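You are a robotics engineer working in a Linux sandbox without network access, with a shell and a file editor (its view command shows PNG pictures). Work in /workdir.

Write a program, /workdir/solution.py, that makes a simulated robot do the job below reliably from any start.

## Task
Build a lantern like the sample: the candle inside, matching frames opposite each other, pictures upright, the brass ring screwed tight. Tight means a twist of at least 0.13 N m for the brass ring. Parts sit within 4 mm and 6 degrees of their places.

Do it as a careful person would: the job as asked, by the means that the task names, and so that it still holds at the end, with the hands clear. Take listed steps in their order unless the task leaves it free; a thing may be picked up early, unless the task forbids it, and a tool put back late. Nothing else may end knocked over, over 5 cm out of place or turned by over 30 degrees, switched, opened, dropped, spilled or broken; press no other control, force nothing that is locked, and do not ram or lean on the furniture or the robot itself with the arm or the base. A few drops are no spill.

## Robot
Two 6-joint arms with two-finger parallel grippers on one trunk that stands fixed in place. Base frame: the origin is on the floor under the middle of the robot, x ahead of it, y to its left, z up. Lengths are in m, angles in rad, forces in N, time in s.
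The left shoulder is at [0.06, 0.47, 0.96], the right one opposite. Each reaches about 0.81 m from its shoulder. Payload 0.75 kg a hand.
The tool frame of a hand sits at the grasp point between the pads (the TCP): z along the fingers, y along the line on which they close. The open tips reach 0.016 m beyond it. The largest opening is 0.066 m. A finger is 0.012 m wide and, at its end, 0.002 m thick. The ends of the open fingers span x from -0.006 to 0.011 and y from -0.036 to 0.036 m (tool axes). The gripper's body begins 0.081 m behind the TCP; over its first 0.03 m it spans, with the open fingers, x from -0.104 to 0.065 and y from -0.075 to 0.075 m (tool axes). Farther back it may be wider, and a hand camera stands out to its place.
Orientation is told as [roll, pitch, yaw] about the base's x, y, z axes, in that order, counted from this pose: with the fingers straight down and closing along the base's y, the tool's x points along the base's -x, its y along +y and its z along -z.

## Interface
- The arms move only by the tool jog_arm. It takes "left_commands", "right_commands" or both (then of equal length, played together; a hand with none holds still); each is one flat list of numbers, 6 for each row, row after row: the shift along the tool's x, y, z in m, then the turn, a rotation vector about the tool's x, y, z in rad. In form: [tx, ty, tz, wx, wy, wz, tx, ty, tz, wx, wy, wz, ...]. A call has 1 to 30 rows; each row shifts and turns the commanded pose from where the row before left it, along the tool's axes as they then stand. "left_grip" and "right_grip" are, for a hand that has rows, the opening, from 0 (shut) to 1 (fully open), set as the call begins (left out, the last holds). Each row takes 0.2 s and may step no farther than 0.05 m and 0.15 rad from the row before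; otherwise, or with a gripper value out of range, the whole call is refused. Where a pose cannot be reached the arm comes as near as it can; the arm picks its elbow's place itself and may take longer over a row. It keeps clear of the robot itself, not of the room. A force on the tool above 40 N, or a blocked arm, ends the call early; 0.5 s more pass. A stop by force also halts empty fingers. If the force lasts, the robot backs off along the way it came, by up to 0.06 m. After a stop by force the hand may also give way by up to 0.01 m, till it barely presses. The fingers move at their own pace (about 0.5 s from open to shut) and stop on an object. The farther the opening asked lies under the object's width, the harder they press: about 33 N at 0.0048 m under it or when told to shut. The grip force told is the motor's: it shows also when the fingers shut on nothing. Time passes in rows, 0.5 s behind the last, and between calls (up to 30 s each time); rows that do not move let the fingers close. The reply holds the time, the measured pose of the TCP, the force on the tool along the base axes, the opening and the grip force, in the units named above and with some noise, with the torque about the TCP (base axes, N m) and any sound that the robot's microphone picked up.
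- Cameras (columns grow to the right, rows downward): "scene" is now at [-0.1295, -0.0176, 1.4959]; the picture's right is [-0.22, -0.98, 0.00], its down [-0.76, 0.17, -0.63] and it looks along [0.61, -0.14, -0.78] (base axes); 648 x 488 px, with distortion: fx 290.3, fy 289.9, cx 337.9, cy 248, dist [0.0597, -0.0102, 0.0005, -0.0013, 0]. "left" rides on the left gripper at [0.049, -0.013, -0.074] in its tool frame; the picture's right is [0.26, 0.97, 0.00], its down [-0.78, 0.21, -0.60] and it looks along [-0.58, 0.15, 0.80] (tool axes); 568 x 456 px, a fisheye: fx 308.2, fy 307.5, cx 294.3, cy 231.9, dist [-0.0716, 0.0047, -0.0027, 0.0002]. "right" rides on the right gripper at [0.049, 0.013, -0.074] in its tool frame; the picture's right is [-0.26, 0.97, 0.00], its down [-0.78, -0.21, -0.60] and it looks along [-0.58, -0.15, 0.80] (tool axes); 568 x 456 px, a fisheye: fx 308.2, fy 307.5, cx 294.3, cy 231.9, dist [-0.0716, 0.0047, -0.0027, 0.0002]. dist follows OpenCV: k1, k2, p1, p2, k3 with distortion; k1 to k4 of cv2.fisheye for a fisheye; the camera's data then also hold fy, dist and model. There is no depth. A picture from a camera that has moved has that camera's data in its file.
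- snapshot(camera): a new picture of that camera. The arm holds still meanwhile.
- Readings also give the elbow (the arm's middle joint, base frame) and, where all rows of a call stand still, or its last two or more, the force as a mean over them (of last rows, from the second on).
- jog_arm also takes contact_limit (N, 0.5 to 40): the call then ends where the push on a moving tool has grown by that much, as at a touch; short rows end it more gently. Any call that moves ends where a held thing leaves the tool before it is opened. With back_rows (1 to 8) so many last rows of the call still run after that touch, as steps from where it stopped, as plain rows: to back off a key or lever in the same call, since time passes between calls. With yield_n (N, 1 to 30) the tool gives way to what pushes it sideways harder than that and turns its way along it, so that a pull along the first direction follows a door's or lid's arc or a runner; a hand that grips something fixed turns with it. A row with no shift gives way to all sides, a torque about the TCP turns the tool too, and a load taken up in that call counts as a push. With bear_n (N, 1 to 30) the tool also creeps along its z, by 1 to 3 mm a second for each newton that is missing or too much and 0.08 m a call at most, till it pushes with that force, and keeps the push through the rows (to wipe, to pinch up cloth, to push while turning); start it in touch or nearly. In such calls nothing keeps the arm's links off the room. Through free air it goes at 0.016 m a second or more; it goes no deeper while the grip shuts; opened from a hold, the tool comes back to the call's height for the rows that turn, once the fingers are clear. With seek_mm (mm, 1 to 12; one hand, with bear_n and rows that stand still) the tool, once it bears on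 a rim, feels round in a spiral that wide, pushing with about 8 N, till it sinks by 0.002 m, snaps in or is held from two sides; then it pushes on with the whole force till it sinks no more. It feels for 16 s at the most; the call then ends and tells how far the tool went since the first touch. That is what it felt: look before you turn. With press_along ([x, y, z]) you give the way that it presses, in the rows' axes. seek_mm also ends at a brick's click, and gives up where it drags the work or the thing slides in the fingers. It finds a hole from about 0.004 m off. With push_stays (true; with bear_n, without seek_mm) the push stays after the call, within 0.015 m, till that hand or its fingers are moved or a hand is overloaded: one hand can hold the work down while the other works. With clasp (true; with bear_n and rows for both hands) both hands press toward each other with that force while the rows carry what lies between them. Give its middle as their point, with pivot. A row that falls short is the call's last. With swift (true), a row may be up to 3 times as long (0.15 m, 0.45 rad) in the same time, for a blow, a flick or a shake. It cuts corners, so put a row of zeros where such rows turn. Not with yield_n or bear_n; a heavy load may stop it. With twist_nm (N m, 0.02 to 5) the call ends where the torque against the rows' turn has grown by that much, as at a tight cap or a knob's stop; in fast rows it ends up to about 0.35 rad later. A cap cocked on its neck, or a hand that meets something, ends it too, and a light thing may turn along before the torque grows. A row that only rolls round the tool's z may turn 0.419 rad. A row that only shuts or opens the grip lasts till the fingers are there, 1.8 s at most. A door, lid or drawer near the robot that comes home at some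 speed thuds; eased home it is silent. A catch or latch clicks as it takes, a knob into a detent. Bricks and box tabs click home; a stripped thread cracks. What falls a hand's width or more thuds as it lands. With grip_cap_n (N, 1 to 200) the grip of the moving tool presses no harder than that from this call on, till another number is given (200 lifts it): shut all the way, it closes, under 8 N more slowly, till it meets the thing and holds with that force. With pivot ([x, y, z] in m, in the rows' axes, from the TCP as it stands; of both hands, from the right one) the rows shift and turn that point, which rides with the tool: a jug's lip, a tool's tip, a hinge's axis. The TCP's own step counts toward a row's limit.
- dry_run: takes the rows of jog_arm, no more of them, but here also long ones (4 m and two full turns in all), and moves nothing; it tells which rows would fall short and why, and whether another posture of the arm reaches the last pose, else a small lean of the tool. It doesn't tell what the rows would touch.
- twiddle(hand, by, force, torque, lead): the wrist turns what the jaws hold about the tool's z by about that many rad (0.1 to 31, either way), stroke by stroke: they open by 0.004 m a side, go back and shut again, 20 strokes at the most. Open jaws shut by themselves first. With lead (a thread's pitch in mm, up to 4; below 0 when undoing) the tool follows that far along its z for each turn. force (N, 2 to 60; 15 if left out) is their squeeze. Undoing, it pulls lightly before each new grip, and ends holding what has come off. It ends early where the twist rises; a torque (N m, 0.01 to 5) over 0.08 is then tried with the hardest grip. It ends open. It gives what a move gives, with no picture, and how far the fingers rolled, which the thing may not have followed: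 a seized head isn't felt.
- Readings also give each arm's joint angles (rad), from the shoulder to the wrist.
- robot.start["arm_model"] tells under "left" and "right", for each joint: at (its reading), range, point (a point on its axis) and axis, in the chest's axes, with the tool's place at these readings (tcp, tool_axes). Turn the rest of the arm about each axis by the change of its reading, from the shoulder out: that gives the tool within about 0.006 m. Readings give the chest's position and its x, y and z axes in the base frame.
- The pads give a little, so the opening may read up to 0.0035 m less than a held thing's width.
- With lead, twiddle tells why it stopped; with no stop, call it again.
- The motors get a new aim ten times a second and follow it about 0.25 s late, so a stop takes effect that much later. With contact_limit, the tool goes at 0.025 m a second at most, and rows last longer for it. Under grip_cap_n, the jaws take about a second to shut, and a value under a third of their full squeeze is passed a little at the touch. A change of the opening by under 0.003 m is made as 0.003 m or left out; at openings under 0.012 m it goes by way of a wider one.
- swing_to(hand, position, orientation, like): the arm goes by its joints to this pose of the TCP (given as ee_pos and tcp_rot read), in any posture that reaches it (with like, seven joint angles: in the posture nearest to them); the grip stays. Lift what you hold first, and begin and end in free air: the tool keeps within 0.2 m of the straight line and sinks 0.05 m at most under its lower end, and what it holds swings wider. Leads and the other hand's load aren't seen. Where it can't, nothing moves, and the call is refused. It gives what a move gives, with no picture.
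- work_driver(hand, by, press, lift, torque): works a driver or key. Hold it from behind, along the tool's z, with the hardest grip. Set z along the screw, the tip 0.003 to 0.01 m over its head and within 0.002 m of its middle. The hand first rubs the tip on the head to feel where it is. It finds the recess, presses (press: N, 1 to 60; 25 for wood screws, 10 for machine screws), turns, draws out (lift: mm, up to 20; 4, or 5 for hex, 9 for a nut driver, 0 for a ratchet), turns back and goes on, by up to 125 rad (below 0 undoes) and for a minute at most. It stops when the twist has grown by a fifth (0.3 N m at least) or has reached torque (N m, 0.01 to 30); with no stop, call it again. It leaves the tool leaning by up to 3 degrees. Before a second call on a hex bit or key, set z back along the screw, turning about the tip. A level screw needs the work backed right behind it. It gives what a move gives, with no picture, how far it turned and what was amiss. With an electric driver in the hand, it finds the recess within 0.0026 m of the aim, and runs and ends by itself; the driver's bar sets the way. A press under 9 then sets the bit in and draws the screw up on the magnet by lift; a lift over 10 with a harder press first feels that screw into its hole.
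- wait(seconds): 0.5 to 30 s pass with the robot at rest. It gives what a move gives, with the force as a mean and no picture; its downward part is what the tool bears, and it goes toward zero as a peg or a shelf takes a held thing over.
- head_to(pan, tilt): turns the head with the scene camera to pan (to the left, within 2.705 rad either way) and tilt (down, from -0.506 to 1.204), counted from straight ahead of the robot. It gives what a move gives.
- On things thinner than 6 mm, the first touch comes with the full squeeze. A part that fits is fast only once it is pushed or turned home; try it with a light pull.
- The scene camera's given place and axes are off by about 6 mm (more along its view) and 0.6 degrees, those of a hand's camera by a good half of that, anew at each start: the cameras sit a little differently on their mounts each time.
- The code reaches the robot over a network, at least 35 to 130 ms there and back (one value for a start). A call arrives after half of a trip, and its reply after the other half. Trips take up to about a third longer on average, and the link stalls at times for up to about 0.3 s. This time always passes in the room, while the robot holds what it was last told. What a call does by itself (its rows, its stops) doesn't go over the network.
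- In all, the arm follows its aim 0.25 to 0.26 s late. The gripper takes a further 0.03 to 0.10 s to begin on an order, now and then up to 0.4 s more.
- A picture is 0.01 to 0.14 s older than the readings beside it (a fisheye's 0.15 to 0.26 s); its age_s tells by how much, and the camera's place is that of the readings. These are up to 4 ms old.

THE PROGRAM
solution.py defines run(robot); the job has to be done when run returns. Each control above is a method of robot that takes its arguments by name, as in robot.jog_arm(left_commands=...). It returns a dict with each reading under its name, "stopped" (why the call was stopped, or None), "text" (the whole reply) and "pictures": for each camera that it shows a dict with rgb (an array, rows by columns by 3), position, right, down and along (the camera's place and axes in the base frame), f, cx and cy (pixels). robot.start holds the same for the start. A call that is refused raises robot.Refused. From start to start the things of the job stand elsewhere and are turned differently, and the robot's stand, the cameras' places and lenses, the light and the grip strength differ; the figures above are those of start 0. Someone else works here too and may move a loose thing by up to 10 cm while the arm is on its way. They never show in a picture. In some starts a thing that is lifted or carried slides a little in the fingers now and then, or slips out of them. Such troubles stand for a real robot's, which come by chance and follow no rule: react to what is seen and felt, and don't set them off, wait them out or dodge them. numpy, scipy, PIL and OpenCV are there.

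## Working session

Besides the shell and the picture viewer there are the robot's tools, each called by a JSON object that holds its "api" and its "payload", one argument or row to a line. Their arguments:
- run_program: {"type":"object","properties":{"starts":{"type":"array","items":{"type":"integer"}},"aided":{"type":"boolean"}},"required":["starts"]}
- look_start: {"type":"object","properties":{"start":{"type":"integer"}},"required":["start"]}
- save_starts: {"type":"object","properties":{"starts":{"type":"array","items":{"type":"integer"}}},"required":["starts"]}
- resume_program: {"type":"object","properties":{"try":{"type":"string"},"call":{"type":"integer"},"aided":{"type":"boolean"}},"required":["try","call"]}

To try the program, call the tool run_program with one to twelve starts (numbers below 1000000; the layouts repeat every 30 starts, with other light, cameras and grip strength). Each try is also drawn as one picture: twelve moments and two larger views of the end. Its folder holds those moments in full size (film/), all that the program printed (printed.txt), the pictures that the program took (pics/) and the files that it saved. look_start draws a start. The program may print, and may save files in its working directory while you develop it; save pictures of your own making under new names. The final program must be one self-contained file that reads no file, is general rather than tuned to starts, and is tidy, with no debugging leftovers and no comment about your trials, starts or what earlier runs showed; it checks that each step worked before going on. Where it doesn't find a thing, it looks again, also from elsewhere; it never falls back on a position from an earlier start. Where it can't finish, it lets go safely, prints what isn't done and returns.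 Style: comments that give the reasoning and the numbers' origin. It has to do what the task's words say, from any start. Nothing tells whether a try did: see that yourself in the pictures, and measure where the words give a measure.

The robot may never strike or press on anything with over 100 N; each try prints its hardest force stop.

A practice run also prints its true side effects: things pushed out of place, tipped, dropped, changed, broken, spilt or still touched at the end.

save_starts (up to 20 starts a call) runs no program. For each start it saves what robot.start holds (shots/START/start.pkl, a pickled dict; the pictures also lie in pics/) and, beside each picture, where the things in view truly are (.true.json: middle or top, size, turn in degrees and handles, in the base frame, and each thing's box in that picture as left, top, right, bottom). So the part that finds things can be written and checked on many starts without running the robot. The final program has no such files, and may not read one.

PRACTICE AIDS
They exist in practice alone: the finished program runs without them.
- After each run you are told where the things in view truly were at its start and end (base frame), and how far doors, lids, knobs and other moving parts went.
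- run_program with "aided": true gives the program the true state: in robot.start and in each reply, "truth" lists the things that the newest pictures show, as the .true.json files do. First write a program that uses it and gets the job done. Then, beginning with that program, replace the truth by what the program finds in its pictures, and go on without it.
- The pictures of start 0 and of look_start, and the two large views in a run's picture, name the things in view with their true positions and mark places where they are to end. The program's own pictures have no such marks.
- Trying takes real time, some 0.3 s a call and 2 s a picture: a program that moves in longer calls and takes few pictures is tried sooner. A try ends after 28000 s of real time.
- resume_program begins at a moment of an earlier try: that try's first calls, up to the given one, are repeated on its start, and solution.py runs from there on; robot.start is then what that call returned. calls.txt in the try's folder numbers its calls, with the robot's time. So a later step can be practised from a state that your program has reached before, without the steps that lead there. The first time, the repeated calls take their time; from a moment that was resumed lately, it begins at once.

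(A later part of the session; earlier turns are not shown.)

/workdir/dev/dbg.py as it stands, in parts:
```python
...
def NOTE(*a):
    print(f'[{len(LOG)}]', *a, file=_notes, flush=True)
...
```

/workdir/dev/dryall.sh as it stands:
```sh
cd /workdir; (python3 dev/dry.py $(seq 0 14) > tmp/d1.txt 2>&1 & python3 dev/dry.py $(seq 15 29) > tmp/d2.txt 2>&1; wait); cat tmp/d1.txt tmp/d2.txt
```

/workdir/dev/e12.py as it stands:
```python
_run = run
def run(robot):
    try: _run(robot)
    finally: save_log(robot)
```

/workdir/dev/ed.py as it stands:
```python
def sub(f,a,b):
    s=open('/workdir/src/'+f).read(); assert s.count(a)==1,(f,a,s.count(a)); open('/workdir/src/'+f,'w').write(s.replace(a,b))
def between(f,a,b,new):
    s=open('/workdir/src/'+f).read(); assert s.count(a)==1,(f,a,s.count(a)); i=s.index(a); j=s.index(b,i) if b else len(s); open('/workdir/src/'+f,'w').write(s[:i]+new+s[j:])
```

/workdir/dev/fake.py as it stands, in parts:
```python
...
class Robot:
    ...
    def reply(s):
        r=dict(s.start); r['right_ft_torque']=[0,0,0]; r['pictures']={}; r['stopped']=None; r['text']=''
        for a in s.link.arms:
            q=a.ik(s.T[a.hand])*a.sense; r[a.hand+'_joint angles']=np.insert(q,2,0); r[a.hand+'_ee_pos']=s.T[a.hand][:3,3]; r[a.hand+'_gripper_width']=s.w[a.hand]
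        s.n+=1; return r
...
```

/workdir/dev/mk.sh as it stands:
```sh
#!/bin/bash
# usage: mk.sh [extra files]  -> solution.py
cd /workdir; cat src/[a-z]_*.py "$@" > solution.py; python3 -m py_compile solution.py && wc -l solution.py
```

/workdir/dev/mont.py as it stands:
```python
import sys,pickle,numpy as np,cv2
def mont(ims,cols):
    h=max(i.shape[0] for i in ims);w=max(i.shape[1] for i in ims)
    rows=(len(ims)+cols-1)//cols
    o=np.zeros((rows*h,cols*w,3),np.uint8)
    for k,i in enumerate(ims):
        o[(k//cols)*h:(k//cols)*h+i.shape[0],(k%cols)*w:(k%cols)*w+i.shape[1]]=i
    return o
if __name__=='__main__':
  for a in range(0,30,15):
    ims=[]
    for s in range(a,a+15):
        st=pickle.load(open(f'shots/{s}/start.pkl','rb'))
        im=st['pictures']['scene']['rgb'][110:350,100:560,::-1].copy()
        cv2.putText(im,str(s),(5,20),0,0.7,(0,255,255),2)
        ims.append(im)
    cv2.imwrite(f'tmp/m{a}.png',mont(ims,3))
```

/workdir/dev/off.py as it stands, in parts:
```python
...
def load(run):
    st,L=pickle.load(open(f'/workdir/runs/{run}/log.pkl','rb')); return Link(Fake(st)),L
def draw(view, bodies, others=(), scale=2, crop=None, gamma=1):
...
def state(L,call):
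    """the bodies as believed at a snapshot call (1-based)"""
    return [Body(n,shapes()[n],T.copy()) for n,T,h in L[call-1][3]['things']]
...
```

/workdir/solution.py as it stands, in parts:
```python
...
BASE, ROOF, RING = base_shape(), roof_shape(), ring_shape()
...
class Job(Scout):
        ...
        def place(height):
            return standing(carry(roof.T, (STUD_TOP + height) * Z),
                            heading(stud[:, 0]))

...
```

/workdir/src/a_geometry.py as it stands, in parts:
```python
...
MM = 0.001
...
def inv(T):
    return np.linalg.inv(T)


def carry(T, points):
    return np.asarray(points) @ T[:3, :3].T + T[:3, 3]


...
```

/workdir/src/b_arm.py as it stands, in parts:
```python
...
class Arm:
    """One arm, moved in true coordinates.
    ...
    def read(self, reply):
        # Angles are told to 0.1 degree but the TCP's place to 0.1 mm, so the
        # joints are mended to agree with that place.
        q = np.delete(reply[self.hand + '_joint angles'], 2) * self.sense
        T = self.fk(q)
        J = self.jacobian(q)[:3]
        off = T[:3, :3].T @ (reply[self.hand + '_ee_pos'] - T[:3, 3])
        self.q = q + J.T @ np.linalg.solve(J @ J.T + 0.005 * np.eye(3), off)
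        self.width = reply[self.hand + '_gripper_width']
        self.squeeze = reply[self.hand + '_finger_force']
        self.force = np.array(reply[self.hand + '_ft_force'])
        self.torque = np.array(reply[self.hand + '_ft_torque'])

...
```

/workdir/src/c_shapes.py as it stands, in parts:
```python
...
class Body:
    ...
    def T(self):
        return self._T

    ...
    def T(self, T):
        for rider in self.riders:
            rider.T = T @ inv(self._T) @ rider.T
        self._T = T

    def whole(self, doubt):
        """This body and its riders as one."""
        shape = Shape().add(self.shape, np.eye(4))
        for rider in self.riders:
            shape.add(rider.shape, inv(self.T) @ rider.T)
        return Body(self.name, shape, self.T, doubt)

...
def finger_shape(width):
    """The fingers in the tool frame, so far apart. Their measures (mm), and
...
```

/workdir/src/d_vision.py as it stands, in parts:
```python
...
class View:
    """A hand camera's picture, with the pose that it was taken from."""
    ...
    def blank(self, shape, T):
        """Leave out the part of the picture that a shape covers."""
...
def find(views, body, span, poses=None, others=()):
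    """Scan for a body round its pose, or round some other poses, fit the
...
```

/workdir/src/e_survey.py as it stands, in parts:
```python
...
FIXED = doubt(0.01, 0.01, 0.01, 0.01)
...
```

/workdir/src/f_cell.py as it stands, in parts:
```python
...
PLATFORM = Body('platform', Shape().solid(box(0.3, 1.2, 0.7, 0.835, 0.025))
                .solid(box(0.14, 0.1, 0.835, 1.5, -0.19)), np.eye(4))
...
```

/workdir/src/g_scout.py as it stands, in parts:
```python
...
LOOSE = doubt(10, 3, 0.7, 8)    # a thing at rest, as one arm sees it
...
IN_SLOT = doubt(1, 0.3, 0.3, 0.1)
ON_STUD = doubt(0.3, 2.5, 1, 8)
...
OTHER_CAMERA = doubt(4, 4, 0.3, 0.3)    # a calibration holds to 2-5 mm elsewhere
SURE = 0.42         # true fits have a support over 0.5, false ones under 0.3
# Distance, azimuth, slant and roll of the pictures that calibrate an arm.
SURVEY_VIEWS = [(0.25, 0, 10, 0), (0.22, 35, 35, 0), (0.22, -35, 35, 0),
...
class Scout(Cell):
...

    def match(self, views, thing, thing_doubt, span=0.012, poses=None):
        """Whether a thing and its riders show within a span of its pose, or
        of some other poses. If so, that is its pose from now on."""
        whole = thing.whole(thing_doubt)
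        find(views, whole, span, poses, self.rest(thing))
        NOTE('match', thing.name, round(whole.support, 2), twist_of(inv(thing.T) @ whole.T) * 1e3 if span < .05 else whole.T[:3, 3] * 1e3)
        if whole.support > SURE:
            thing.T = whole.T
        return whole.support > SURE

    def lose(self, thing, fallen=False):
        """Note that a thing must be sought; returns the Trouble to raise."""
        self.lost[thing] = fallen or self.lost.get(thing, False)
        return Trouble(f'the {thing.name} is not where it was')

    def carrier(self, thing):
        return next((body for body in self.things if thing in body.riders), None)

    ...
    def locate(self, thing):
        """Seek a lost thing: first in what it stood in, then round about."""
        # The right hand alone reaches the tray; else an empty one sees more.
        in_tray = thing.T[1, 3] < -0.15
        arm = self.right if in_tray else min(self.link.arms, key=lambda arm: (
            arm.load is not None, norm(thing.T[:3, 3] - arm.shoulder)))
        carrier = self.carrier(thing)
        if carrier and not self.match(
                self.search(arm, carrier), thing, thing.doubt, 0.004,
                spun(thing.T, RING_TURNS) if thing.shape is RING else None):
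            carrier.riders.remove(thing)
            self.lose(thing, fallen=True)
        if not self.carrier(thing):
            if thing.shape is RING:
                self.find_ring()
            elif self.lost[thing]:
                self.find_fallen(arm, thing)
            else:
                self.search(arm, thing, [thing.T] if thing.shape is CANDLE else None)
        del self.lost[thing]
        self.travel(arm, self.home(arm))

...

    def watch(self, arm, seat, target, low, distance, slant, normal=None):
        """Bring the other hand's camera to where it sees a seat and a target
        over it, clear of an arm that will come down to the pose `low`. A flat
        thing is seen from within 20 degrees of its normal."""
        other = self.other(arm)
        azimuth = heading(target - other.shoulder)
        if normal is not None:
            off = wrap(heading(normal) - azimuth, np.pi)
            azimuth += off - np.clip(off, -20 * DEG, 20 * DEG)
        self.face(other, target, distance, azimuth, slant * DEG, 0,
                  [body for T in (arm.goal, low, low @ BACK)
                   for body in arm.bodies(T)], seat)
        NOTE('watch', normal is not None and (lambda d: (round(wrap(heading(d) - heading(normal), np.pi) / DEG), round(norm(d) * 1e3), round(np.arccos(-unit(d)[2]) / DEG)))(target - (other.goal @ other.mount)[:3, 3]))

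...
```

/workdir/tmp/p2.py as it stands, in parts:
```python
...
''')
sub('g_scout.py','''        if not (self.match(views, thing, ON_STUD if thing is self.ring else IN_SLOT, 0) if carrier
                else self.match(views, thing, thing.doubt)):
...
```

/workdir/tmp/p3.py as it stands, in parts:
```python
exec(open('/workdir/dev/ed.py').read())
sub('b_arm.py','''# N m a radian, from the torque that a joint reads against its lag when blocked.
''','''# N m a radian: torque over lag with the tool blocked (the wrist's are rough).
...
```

View /workdir/runs/026_start135/film.png

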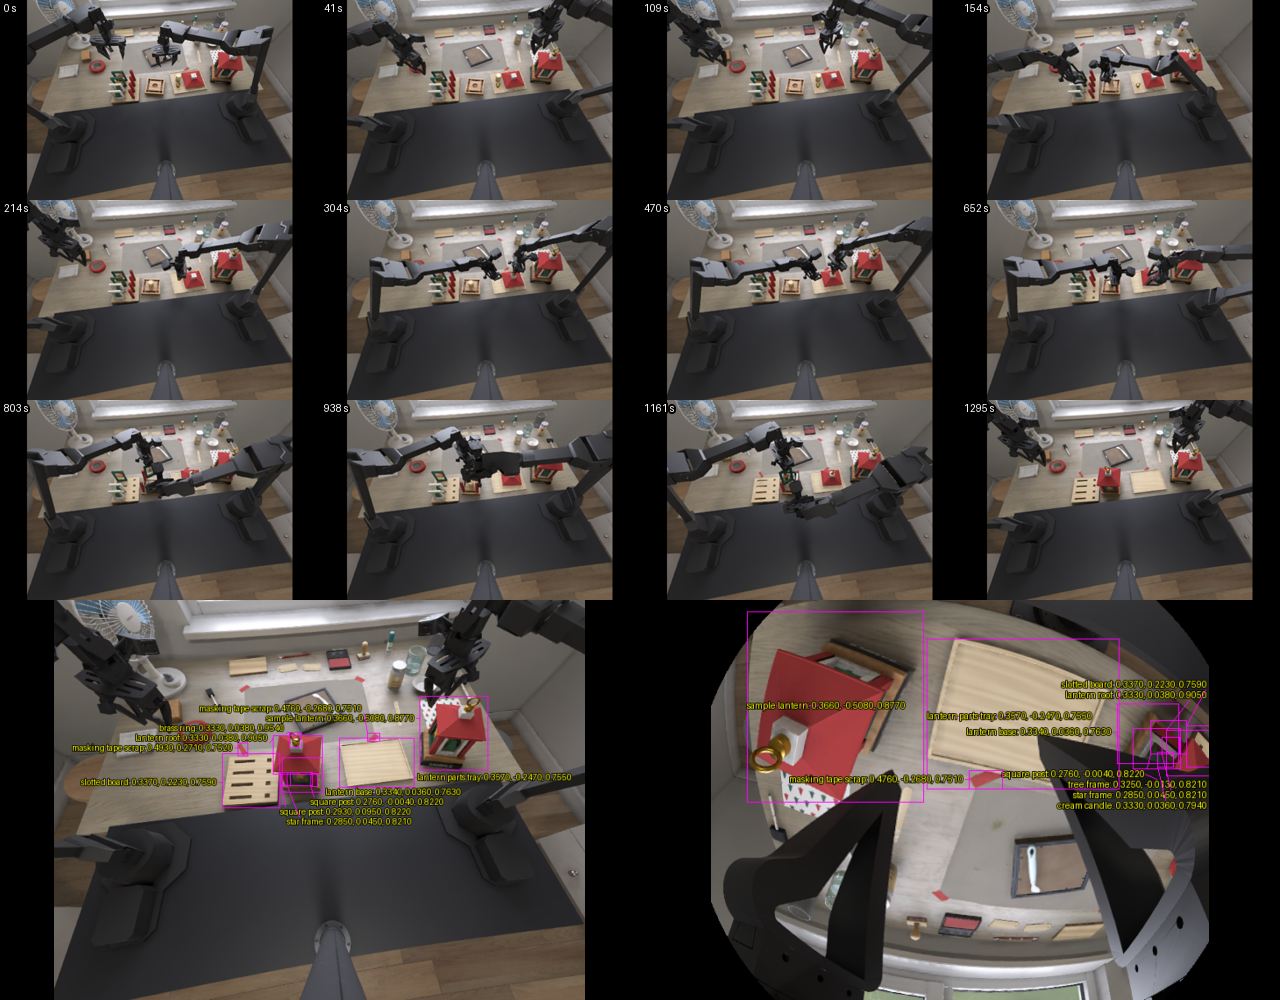

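```bash
cd /workdir && for n in board base roof candle post "white frame" "green frame" ring; do echo "$n: $(cat runs/02[56]_start*/notes.txt | grep -E "match $n " | sed -E "s/.*match $n ([0-9.]+).*/\1/" | sort -n | head -14 | tr '\n' ' ') of $(cat runs/02[56]_start*/notes.txt | grep -cE "match $n ")"; done; grep -E "match board 0\.[45]" runs/02[56]_start*/notes.txt | sed -E 's/ +/ /g; s/\[ /[/g' | cut -c1-120 | head -24; cat > tmp/v9.py <<'E'
exec(open('/workdir/dev/off.py').read())
run,c=sys.argv[1],int(sys.argv[2]); link,L=load(run)
n,k,r,st=L[c-1]; h=k['camera']; e=st[h]; v=View(r['pictures'][h],e['tool']@e['mount'],FIXED); v.blank(finger_shape(e['width']+2*MM),e['tool']); v.near=[PLATFORM]
B=state(L,c); board=[b for b in B if b.name=='board'][0]
R=[b for b in B if b is not board and b.name.split()[-1] in('post','frame') and abs(carry(inv(board.T),b.T[:3,3])[0])<.07]
board.riders=R; w=board.whole(LOOSE); rest=[b for b in B if b not in R and b is not board]
find([v],w,.012,None,rest); print(len(R),w.support)
cv2.imwrite('/workdir/tmp/a.png',draw(v,[w],rest,scale=2))
E
python3 tmp/v9.py 026_start133 594
```

```text
board: 0.41 0.42 0.42 0.46 0.48 0.5 0.51 0.54 0.58 0.59 0.6 0.61 0.61 0.62  of 238
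base: 0.45 0.62 0.64 0.65 0.65 0.67 0.68 0.7 0.7 0.7 0.71 0.71 0.71 0.71  of 103
roof: 0.39 0.64 0.65 0.68 0.7 0.7 0.7 0.7 0.71 0.71 0.71 0.71 0.72 0.72  of 268
candle: 0.08 0.59 0.6 0.61 0.61 0.62 0.62 0.62 0.63 0.63 0.63 0.63 0.64 0.64  of 75
post: 0.71 0.72 0.72 0.73 0.73 0.73 0.74 0.74 0.74 0.74 0.74 0.74 0.74 0.74  of 92
white frame: 0.57 0.65 0.65 0.66 0.68 0.68 0.69 0.69 0.69 0.69 0.69 0.69 0.7 0.72  of 47
green frame: 0.67 0.69 0.7 0.7 0.7 0.71 0.72 0.73 0.73 0.73 0.73 0.75 0.75 0.75  of 47
ring: 0.25 0.28 0.29 0.31 0.4 0.42 0.42 0.44 0.48 0.48 0.48 0.48 0.48 0.5  of 348
runs/025_start121/notes.txt:[559] match board 0.5 [-0.01 -0.34 -0.07 -3.43 1.08 0.81]
runs/025_start122/notes.txt:[520] match board 0.54 [0.02 -0.07 0.17 2.98 1.52 -3.67]
runs/025_start123/notes.txt:[542] match board 0.59 [-1.12 0.03 1.87 -0.34 7.78 -0.55]
runs/025_start137/notes.txt:[548] match board 0.51 [-0.37 -0.14 0.2 -6.14 2.22 -1.51]
runs/025_start141/notes.txt:[513] match board 0.58 [0.59 0.29 -1.31 5.04 -5.17 -6.37]
runs/026_start127/notes.txt:[593] match board 0.46 [-0.61 0.22 -0.43 2. -0.35 -0.08]
runs/026_start131/notes.txt:[541] match board 0.48 [0.32 0.34 0.07 -0.32 0.67 -1.76]
runs/026_start133/notes.txt:[594] match board 0.42 [-0.12 0.76 -0.36 4.16 -0.45 -2.68]
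runs/026_start133/notes.txt:[608] match board 0.41 [-0.04 -0.78 1.92 -2.66 0.38 -1.95]
runs/026_start133/notes.txt:[622] match board 0.42 [-0.19 -0.76 2.11 -2.68 0.7 -2.75]
5 0.4193924054889801
```

View /workdir/tmp/a.png

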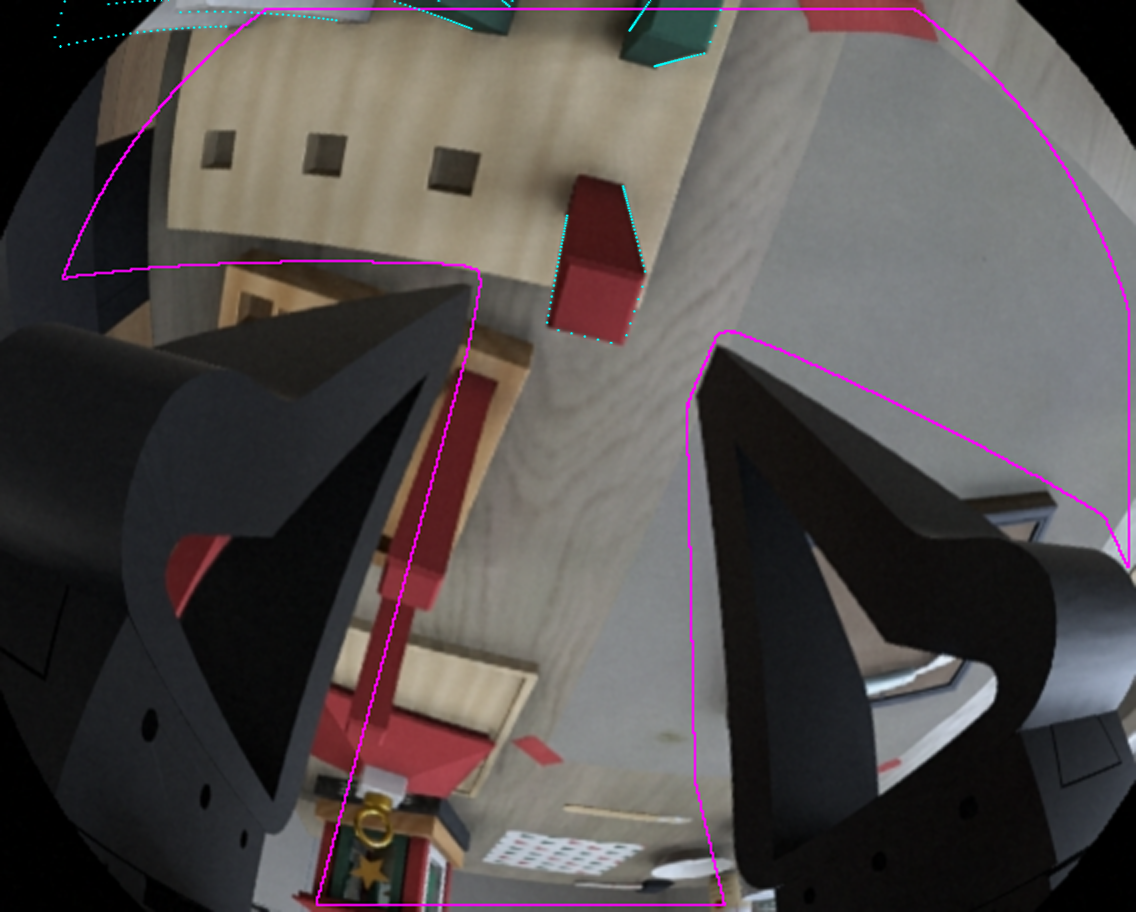

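```bash
cd /workdir && grep -E "match (ring 0\.[34]|base 0\.4|roof 0\.3)" runs/02[56]_start*/notes.txt | sed -E 's/ +/ /g; s/\[ /[/g' | cut -c1-130; grep -h -E "sight " runs/02[56]_start*/notes.txt | sed -E 's/.*sight ([0-9.]+) \[[^]]*\] ([0-9.]+) .*/\1 \2/' > tmp/ss.txt; echo part: $(cut -d' ' -f1 tmp/ss.txt | sort -n | head -12); echo seat: $(cut -d' ' -f2 tmp/ss.txt | sort -n | head -12); wc -l tmp/ss.txt; echo final: $(grep -h " final " runs/02[56]_start*/notes.txt | sed -E 's/.* (0\.[0-9]+|1.0) \[.*/\1/' | sort -n | head -12); echo calib: $(grep -h " calib " runs/02[56]_start*/notes.txt | awk '{print $3}' | sort -n | head -12)
```

```text
runs/025_start116/notes.txt:[189] match ring 0.31 [-0.17 2.41 0.52 19.39 24.15 -6.63]
runs/025_start116/notes.txt:[218] match ring 0.48 [6.37 7.87 7.25 491.3 26.38 -1115.21]
runs/025_start119/notes.txt:[447] match ring 0.44 [-0.04 -0.17 -1.46 15.89 2.09 -88.64]
runs/025_start120/notes.txt:[386] match roof 0.39 [5.42 -2.11 0.44 1.5 -4.39 -242.06]
runs/025_start124/notes.txt:[479] match ring 0.48 [-0.01 -0.25 -1.06 -7.17 0.47 104.52]
runs/025_start125/notes.txt:[438] match ring 0.42 [-0. -0.02 -0.98 -13.09 5.19 68.23]
runs/025_start126/notes.txt:[272] match ring 0.48 [0.14 0.05 -0.26 3.51 -10.43 -2.51]
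runs/025_start126/notes.txt:[408] match ring 0.48 [-0.06 -0.21 -0.81 -9.9 0.61 -21.34]
runs/025_start137/notes.txt:[247] match ring 0.42 [0.09 0.24 0.37 11.66 -11.8 -16.56]
runs/025_start137/notes.txt:[276] match ring 0.48 [0.11 0.17 0.23 7.69 -10.37 -26.67]
runs/025_start137/notes.txt:[412] match ring 0.4 [0.02 -0.34 -1.36 -11.14 -0.02 -65.54]
runs/026_start128/notes.txt:[81] match base 0.45 [-0.25 -0.35 0.16 5.52 2.98 -3.78]
part: 0.48 0.49 0.5 0.5 0.5 0.51 0.51 0.52 0.53 0.53 0.53 0.54
seat: 0.47 0.51 0.51 0.51 0.52 0.52 0.55 0.55 0.56 0.56 0.56 0.56
895 tmp/ss.txt
final: 0.48 0.55 0.55 0.56 0.56 0.57 0.57 0.58 0.58 0.58 0.58 0.58
calib: 0.63 0.65 0.77 0.78 0.79 0.79 0.8 0.8 0.8 0.81 0.81 0.81
```

```bash
cd /workdir && for f in runs/0{19,20,21,22,23,24,25,26}_start*/notes.txt; do grep -B1 "TROUBLE.*not where" $f | grep match | sed -E 's/ +/ /g; s/\[ /[/g' | cut -c1-90 | sed "s|^|$(echo $f | cut -d/ -f2) |"; done | awk '{print}' | head -60
```

```text
019_start43 [74] match base 0.15 [14.04 -3.92 -1.27 -5.26 7.47 33.76]
019_start44 [683] match base 0.47 [401.82 74.11 752. ]
019_start44 [705] match base 0.46 [401.75 73.99 752.17]
019_start44 [727] match base 0.45 [401.4 74.32 751.7 ]
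019_start47 [158] match ring 0.0 [13.08 -4.15 0.79 -9.35 1.42 -5. ]
019_start50 [91] match candle 0.15 [7. 6.27 1.29 2.95 4.35 -0. ]
020_start64 [88] match candle 0.13 [5.09 2.16 0.74 -0.29 -0.2 0. ]
020_start74 [89] match candle 0.13 [-0.91 0.21 -4.11 -1.67 -1.08 0. ]
021_start109 [86] match base 0.11 [3.09 0.26 -0.85 0.79 -15.37 -15.5 ]
022_start104 [90] match candle 0.16 [-3.06 -0.39 0.04 7.04 2.35 -0. ]
022_start108 [88] match candle 0.06 [-8.53 -6.54 0.21 1.05 0.69 0. ]
022_start108 [449] match ring 0.4 [-0.05 -0.37 -1.54 5.5 -4.01 51.3 ]
022_start141 [74] match base 0.1 [-9.29 6.75 -2.17 2.21 -1.15 8.71]
024_start113 [73] match base 0.07 [-11.31 -8.91 1.22 -3.68 -2.19 102.77]
025_start116 [172] match ring 0.28 [0.29 1.92 -6.19 -3.89 8.08 -210.58]
025_start116 [189] match ring 0.31 [-0.17 2.41 0.52 19.39 24.15 -6.63]
025_start116 [206] match ring 0.25 [1.01 0.95 -4.91 22.86 1.49 -206.51]
025_start116 [223] match ring 0.29 [-0.24 3.28 0.64 25.57 37.84 -5.6 ]
025_start120 [386] match roof 0.39 [5.42 -2.11 0.44 1.5 -4.39 -242.06]
025_start137 [412] match ring 0.4 [0.02 -0.34 -1.36 -11.14 -0.02 -65.54]
026_start133 [594] match board 0.42 [-0.12 0.76 -0.36 4.16 -0.45 -2.68]
026_start133 [608] match board 0.41 [-0.04 -0.78 1.92 -2.66 0.38 -1.95]
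026_start136 [89] match candle 0.08 [-3.25 -9.2 1.23 0.75 -2.74 -45.4 ]
```

```bash
cd /workdir && cat > tmp/p4.py <<'E'
exec(open('/workdir/dev/ed.py').read())
sub('g_scout.py','''SURE = 0.42         # true fits have a support over 0.5, false ones under 0.3
''','''# A true fit finds over half of a thing's edges, unless much of it is out of
# view. Other edges mimic up to 0.3 in a wide search, and 0.2 at one place.
SURE, LIKELY = 0.42, 0.33
''')
sub('g_scout.py','def match(self, views, thing, thing_doubt, span=0.012, poses=None):','def match(self, views, thing, thing_doubt, span=0.012, poses=None, least=SURE):')
sub('g_scout.py','''        if whole.support > SURE:
            thing.T = whole.T
        return whole.support > SURE
''','''        if whole.support > least:
            thing.T = whole.T
        return whole.support > least
''')
between('g_scout.py','''        carrier = self.carrier(thing)
        if carrier and not self.match(views, carrier, LOOSE):''','    def watch','''        carrier, thing_doubt, span = self.carrier(thing), thing.doubt, 0.012
        if carrier:
            if not self.match(views, carrier, LOOSE, least=LIKELY):
                raise self.lose(carrier)
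            thing_doubt, span = ON_STUD if thing.shape is RING else IN_SLOT, 0
        if not self.match(views, thing, thing_doubt, span, least=LIKELY):
            raise self.lose(thing)

''')
E
python3 tmp/p4.py && dev/mk.sh dev/dbg.py dev/e12.py && sh dev/dryall.sh > tmp/dall.txt 2>&1; grep -c "The lantern is built" tmp/dall.txt; grep -v -E "^The lantern is built|calls" tmp/dall.txt | head
cat > dev/final.sh <<'E'
#!/bin/bash
# the clean program: src without the NOTE lines
cd /workdir; cat src/[a-z]_*.py | grep -v '^\s*NOTE(' > solution.py; python3 -m py_compile solution.py && wc -l solution.py
E
chmod +x dev/final.sh; dev/final.sh; grep -n -E "NOTE|open\(|pickle|truth|trial[^s]|TODO|start [0-9]" solution.py | head -20; grep -n -B3 -A1 -E "^# -{10,}|^    # -{10,}" solution.py | grep -c . ; python3 - <<'E'
import ast,re
s=open('/workdir/solution.py').read(); t=ast.parse(s)
names={}
for n in ast.walk(t):
    if isinstance(n,(ast.FunctionDef,ast.ClassDef)): names[n.name]=1
for n in t.body:
    if isinstance(n,ast.Assign):
        for x in ast.walk(n):
            if isinstance(x,ast.Name) and isinstance(x.ctx,ast.Store): names[x.id]=1
for n in ast.walk(t):
    if isinstance(n,ast.Attribute) and isinstance(n.ctx,ast.Store): names[n.attr]=1
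print('used once:',[k for k in names if len(re.findall(r'\b'+k+r'\b',s))<2])
loads={n.attr for n in ast.walk(t) if isinstance(n,ast.Attribute) and isinstance(n.ctx,ast.Load)}
print('attrs never read:',{n.attr for n in ast.walk(t) if isinstance(n,ast.Attribute) and isinstance(n.ctx,ast.Store)}-loads)
for f in ast.walk(t):
    if isinstance(f,ast.FunctionDef):
        st={n.id for n in ast.walk(f) if isinstance(n,ast.Name) and isinstance(n.ctx,ast.Store)}|{a.arg for a in f.args.args}
        ld={n.id for n in ast.walk(f) if isinstance(n,ast.Name) and isinstance(n.ctx,ast.Load)}
        if st-ld-{'_','self'}: print(f.name,st-ld-{'_','self'})
print(max(map(len,s.split('\n'))))
E
```

```text
2181 solution.py
30
2111 solution.py
1298:        trial = Body(body.name, body.shape, body.T, IN_HAND)
1299:        find(views, trial, 0, [body.T @ pads @ step @ inv(pads) for step in steps],
1301:        if trial.support < body.support + 0.04:
1303:        body.T, body.support = trial.T, trial.support
1523:        _, under.T, side.T = max(trials, key=lambda trial: trial[0])
65
used once: ['run', 'squeeze']
attrs never read: {'squeeze', 'force'}
88
```

```bash
cd /workdir && cat > tmp/p5.py <<'E'
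exec(open('/workdir/dev/ed.py').read())
sub('b_arm.py',"""        self.squeeze = reply[self.hand + '_finger_force']
        self.force = np.array(reply[self.hand + '_ft_force'])
""","")
import glob
for f in sorted(glob.glob('/workdir/src/[b-z]_*.py')):
    s=open(f).read(); open(f,'w').write('\n\n'+s.lstrip('\n').rstrip('\n')+'\n')
s=open('/workdir/src/a_geometry.py').read(); open('/workdir/src/a_geometry.py','w').write(s.rstrip('\n')+'\n')
E
python3 tmp/p5.py && cat >> dev/dbg.py <<'E'
_read = Arm.read
def _read2(self, reply):
    _read(self, reply); self.squeeze = reply[self.hand + '_finger_force']; self.force = np.array(reply[self.hand + '_ft_force'])
Arm.read = _read2
E
dev/mk.sh dev/dbg.py dev/e12.py && python3 dev/dry.py 3 28 | cut -c1-100; dev/final.sh; grep -n -B2 -A2 -E "^# -{10,}" solution.py | cut -c1-90; grep -n "#" solution.py | grep -v -E "# -{10,}" | cut -d'#' -f2- | cut -c1-110 | tr '\n' '|' | fold -w 2000; mkdir -p bak/src_027 && cp src/* bak/src_027/ && cp solution.py bak/final_027.py
```

```text
2185 solution.py
The lantern is built.
3 calls 577 7.9 candle R 0, ring 0 104, ring 41 16, p R 0, p R 0, p R 0, p L 10 0, f R 20 -2, f R 15
The lantern is built.
28 calls 603 7.8 candle R 0, ring 0 99, ring 41 11, p L 10 0, p L 0, p L 0, p L 0, f L 10 -1, f L 0,
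2111 solution.py
31-
32-
33:# ---------------------------------------------------------------- geometry
34-# A pose is a 4 x 4 matrix; a twist is a shift and a rotation vector.
35-
--
109-
110-
111:# -------------------------------------------------------------------- arms
112-# Link lengths and joint ranges as robot.start["arm_model"] gives them.
113-ELBOW = np.array([0.0595, 0.0, 0.3])
--
428-
429-
430:# ------------------------------------------------------------------ shapes
431-
432-def box(length, width, low, high, x=0.0, y=0.0):
--
676-
677-
678:# ------------------------------------------------------------------ seeing
679-
680-def soft(x):
--
990-
991-
992:# ------------------------------------------------------------- calibration
993-
994-def doubt(across, up, lean, yaw):
--
1075-
1076-
1077:# ---------------------------------------------------- getting about, looking
1078-TRAVEL_GAP = 0.025      # a travelling tool strays by up to 15 mm
1079-BACK = shift(z=-0.05)   # from a grip to where the fingers are clear of it
--
1230-
1231-
1232:# ---------------------------------------------------------- finding things
1233-# How far a fit may move a thing. Each doubt is the play that it has there.
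1234-LOOSE = doubt(10, 3, 0.7, 8)    # a thing at rest, as one arm sees it
--
1529-
1530-
1531:# ------------------------------------------------------------------ the job
1532-
1533-def tilted(point, azimuths=(0,)):
 A pose is a 4 x 4 matrix; a twist is a shift and a rotation vector.| Link lengths and joint ranges as robot.start["arm_model"] gives them.| shoulder to wrist; the elbow is straight at 0.606| the pads' middle, beyond the TCP| of a row in free air: half of what a row may be| N m a radian: torque over lag with the tool blocked (the wrist's are rough).| the Body in the jaws,| its pose in the tool frame,| and the grip that was meant| whether the command may be astray| the joint readings that are meant| what feedback has added to them| and what makes the tool press| the edge of its band a joint is at| Angles are told to 0.1 degree but the TCP's place to 0.1 mm, so the| joints are mended to agree with that place.| the wrist's stop may be in the way| A stretched arm misses its height by up to 9 mm.| along the solids' edges| blur rounds the corners off| The planes of its bounding box tell the gap off a sharp edge better.| the bodies that stand in it and move with it| the share of its edges that a fit has found| The parts' measures (m), taken from close pictures. Each has its origin in| the middle of its underside.| sockets and slots, from the middle| the skirt| The eye hides nothing of itself, so its solid is a mere leaf.| The sample is known by its roof, which its pedestal lifts to this height.| The board's x runs from the frames to the posts, its y along their rows.| The fisheye's picture ends in a circle of some 290 px.| bodies that hide things from this camera| brass that mirrors the red roof| the base's wood, which is brighter than its holes| Outward is away from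 the face that is turned most to the camera,| and always away from a top face.| A crease between two faces in view stands out only if it is sharp,| and if neither face is seen at a graze.| Points crowd on an edge that is seen end on, and then count less:| one that has 4 px to itself, at a pitch of 4 mm, counts as 1.| A few points fit anywhere, so those out of view count a little too.| about 3 px| "2 to 6 degree
s" off the readings| x, y and yaw, for each place the base has had| whether the base needs a new place| Offsets of 0.03 rad a joint add up to the "2 to 6 degrees"; a camera's| mount is off by "a good half" of 6 mm and 0.6 degrees.| a travelling tool strays by up to 15 mm| from a grip to where the fingers are clear of it| The robot's own stand, with the mast of the head.| room to keep out of| How far a fit may move a thing. Each doubt is the play that it has there.| a thing at rest, as one arm sees it| The pads leave a held thing free only in their own plane, its x-z plane.| a calibration holds to 2-5 mm elsewhere| A true fit finds over half of a thing's edges, unless much of it is out of| view. Other edges mimic up to 0.3 in a wide search, and 0.2 at one place.| Distance, azimuth, slant and roll of the pictures that calibrate an arm.| A search goes round the likely place, and looks from other sides.| the things to seek, and whether each has fallen| of the parts that go on the base, in its axes| The right hand alone reaches the tray; else an empty one sees more.| The other arm's terms differ by up to 5 mm, so its camera is placed| by what both cameras see: the seat, which may have been nudged, or| else the roof, which covers that.| The jaws' opening before a grip, and the least and most that it reads in a| good one: the width of what is gripped, less up to 4 mm that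 the pads give.| How a kind of part is handled: the grips to choose from, the turns that leave| it the same, the jaws, how deep it sits in its place, from how high over that| it comes down and by how many degrees askew, and how it is watched meanwhile:| the height over its place that the other camera looks at, from what distance| and slant.| A fallen post is taken with the fingertips, and lower down where its end| rests on something. Either end may become its top.| A frame swivels unless its top rail lies across the middle of the pads. It| comes down between two posts, so a tilted hand holds it nearer to i
ts own| end of that rail, to stay clear of the post there. Square to the posts it| would pass their tops by 4 mm; 40 degrees askew it has 11 mm to spare.| The ring is pinched across its eye, the fingertips just over its nut.| they may catch the eye as well| The 0.13 N m asked for, and as much again for friction that the torque's| reading may hold.| the names of the parts that sit| whether the ring has been felt to be tight| The nut's dome rises by 1.5 mm under the shutting fingertips, and| 4 mm higher they would pass through the eye.| The jaws bring the thing to their middle and square it to them.| Each search begins beside the last thing found, the first one in the| middle of the table.| The roof lies square in the tray, whose left end is for small parts.| The jaws must not shut on the eye of a ring that rides on the part.| It is turned to face the other camera, if the arm reaches that.| The looks from higher up were clearer, and hold till a touch.| The pictures may be wrong about its height by 4 mm.| The hand's turn is shared about evenly between its two tilts.| The other camera is to see the eye from about the front, and the| wrist is to have a long first stroke before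 it.| It stays on the stud, and a stroke brings it about 0.5 mm lower.| Side 3 is the far one; sides 3 and 1 get one pair, 0 and 2 the other.| A frame hangs upright all the way, so its picture stays so.| The roof will shut them in, so see that none has been disturbed.|
```

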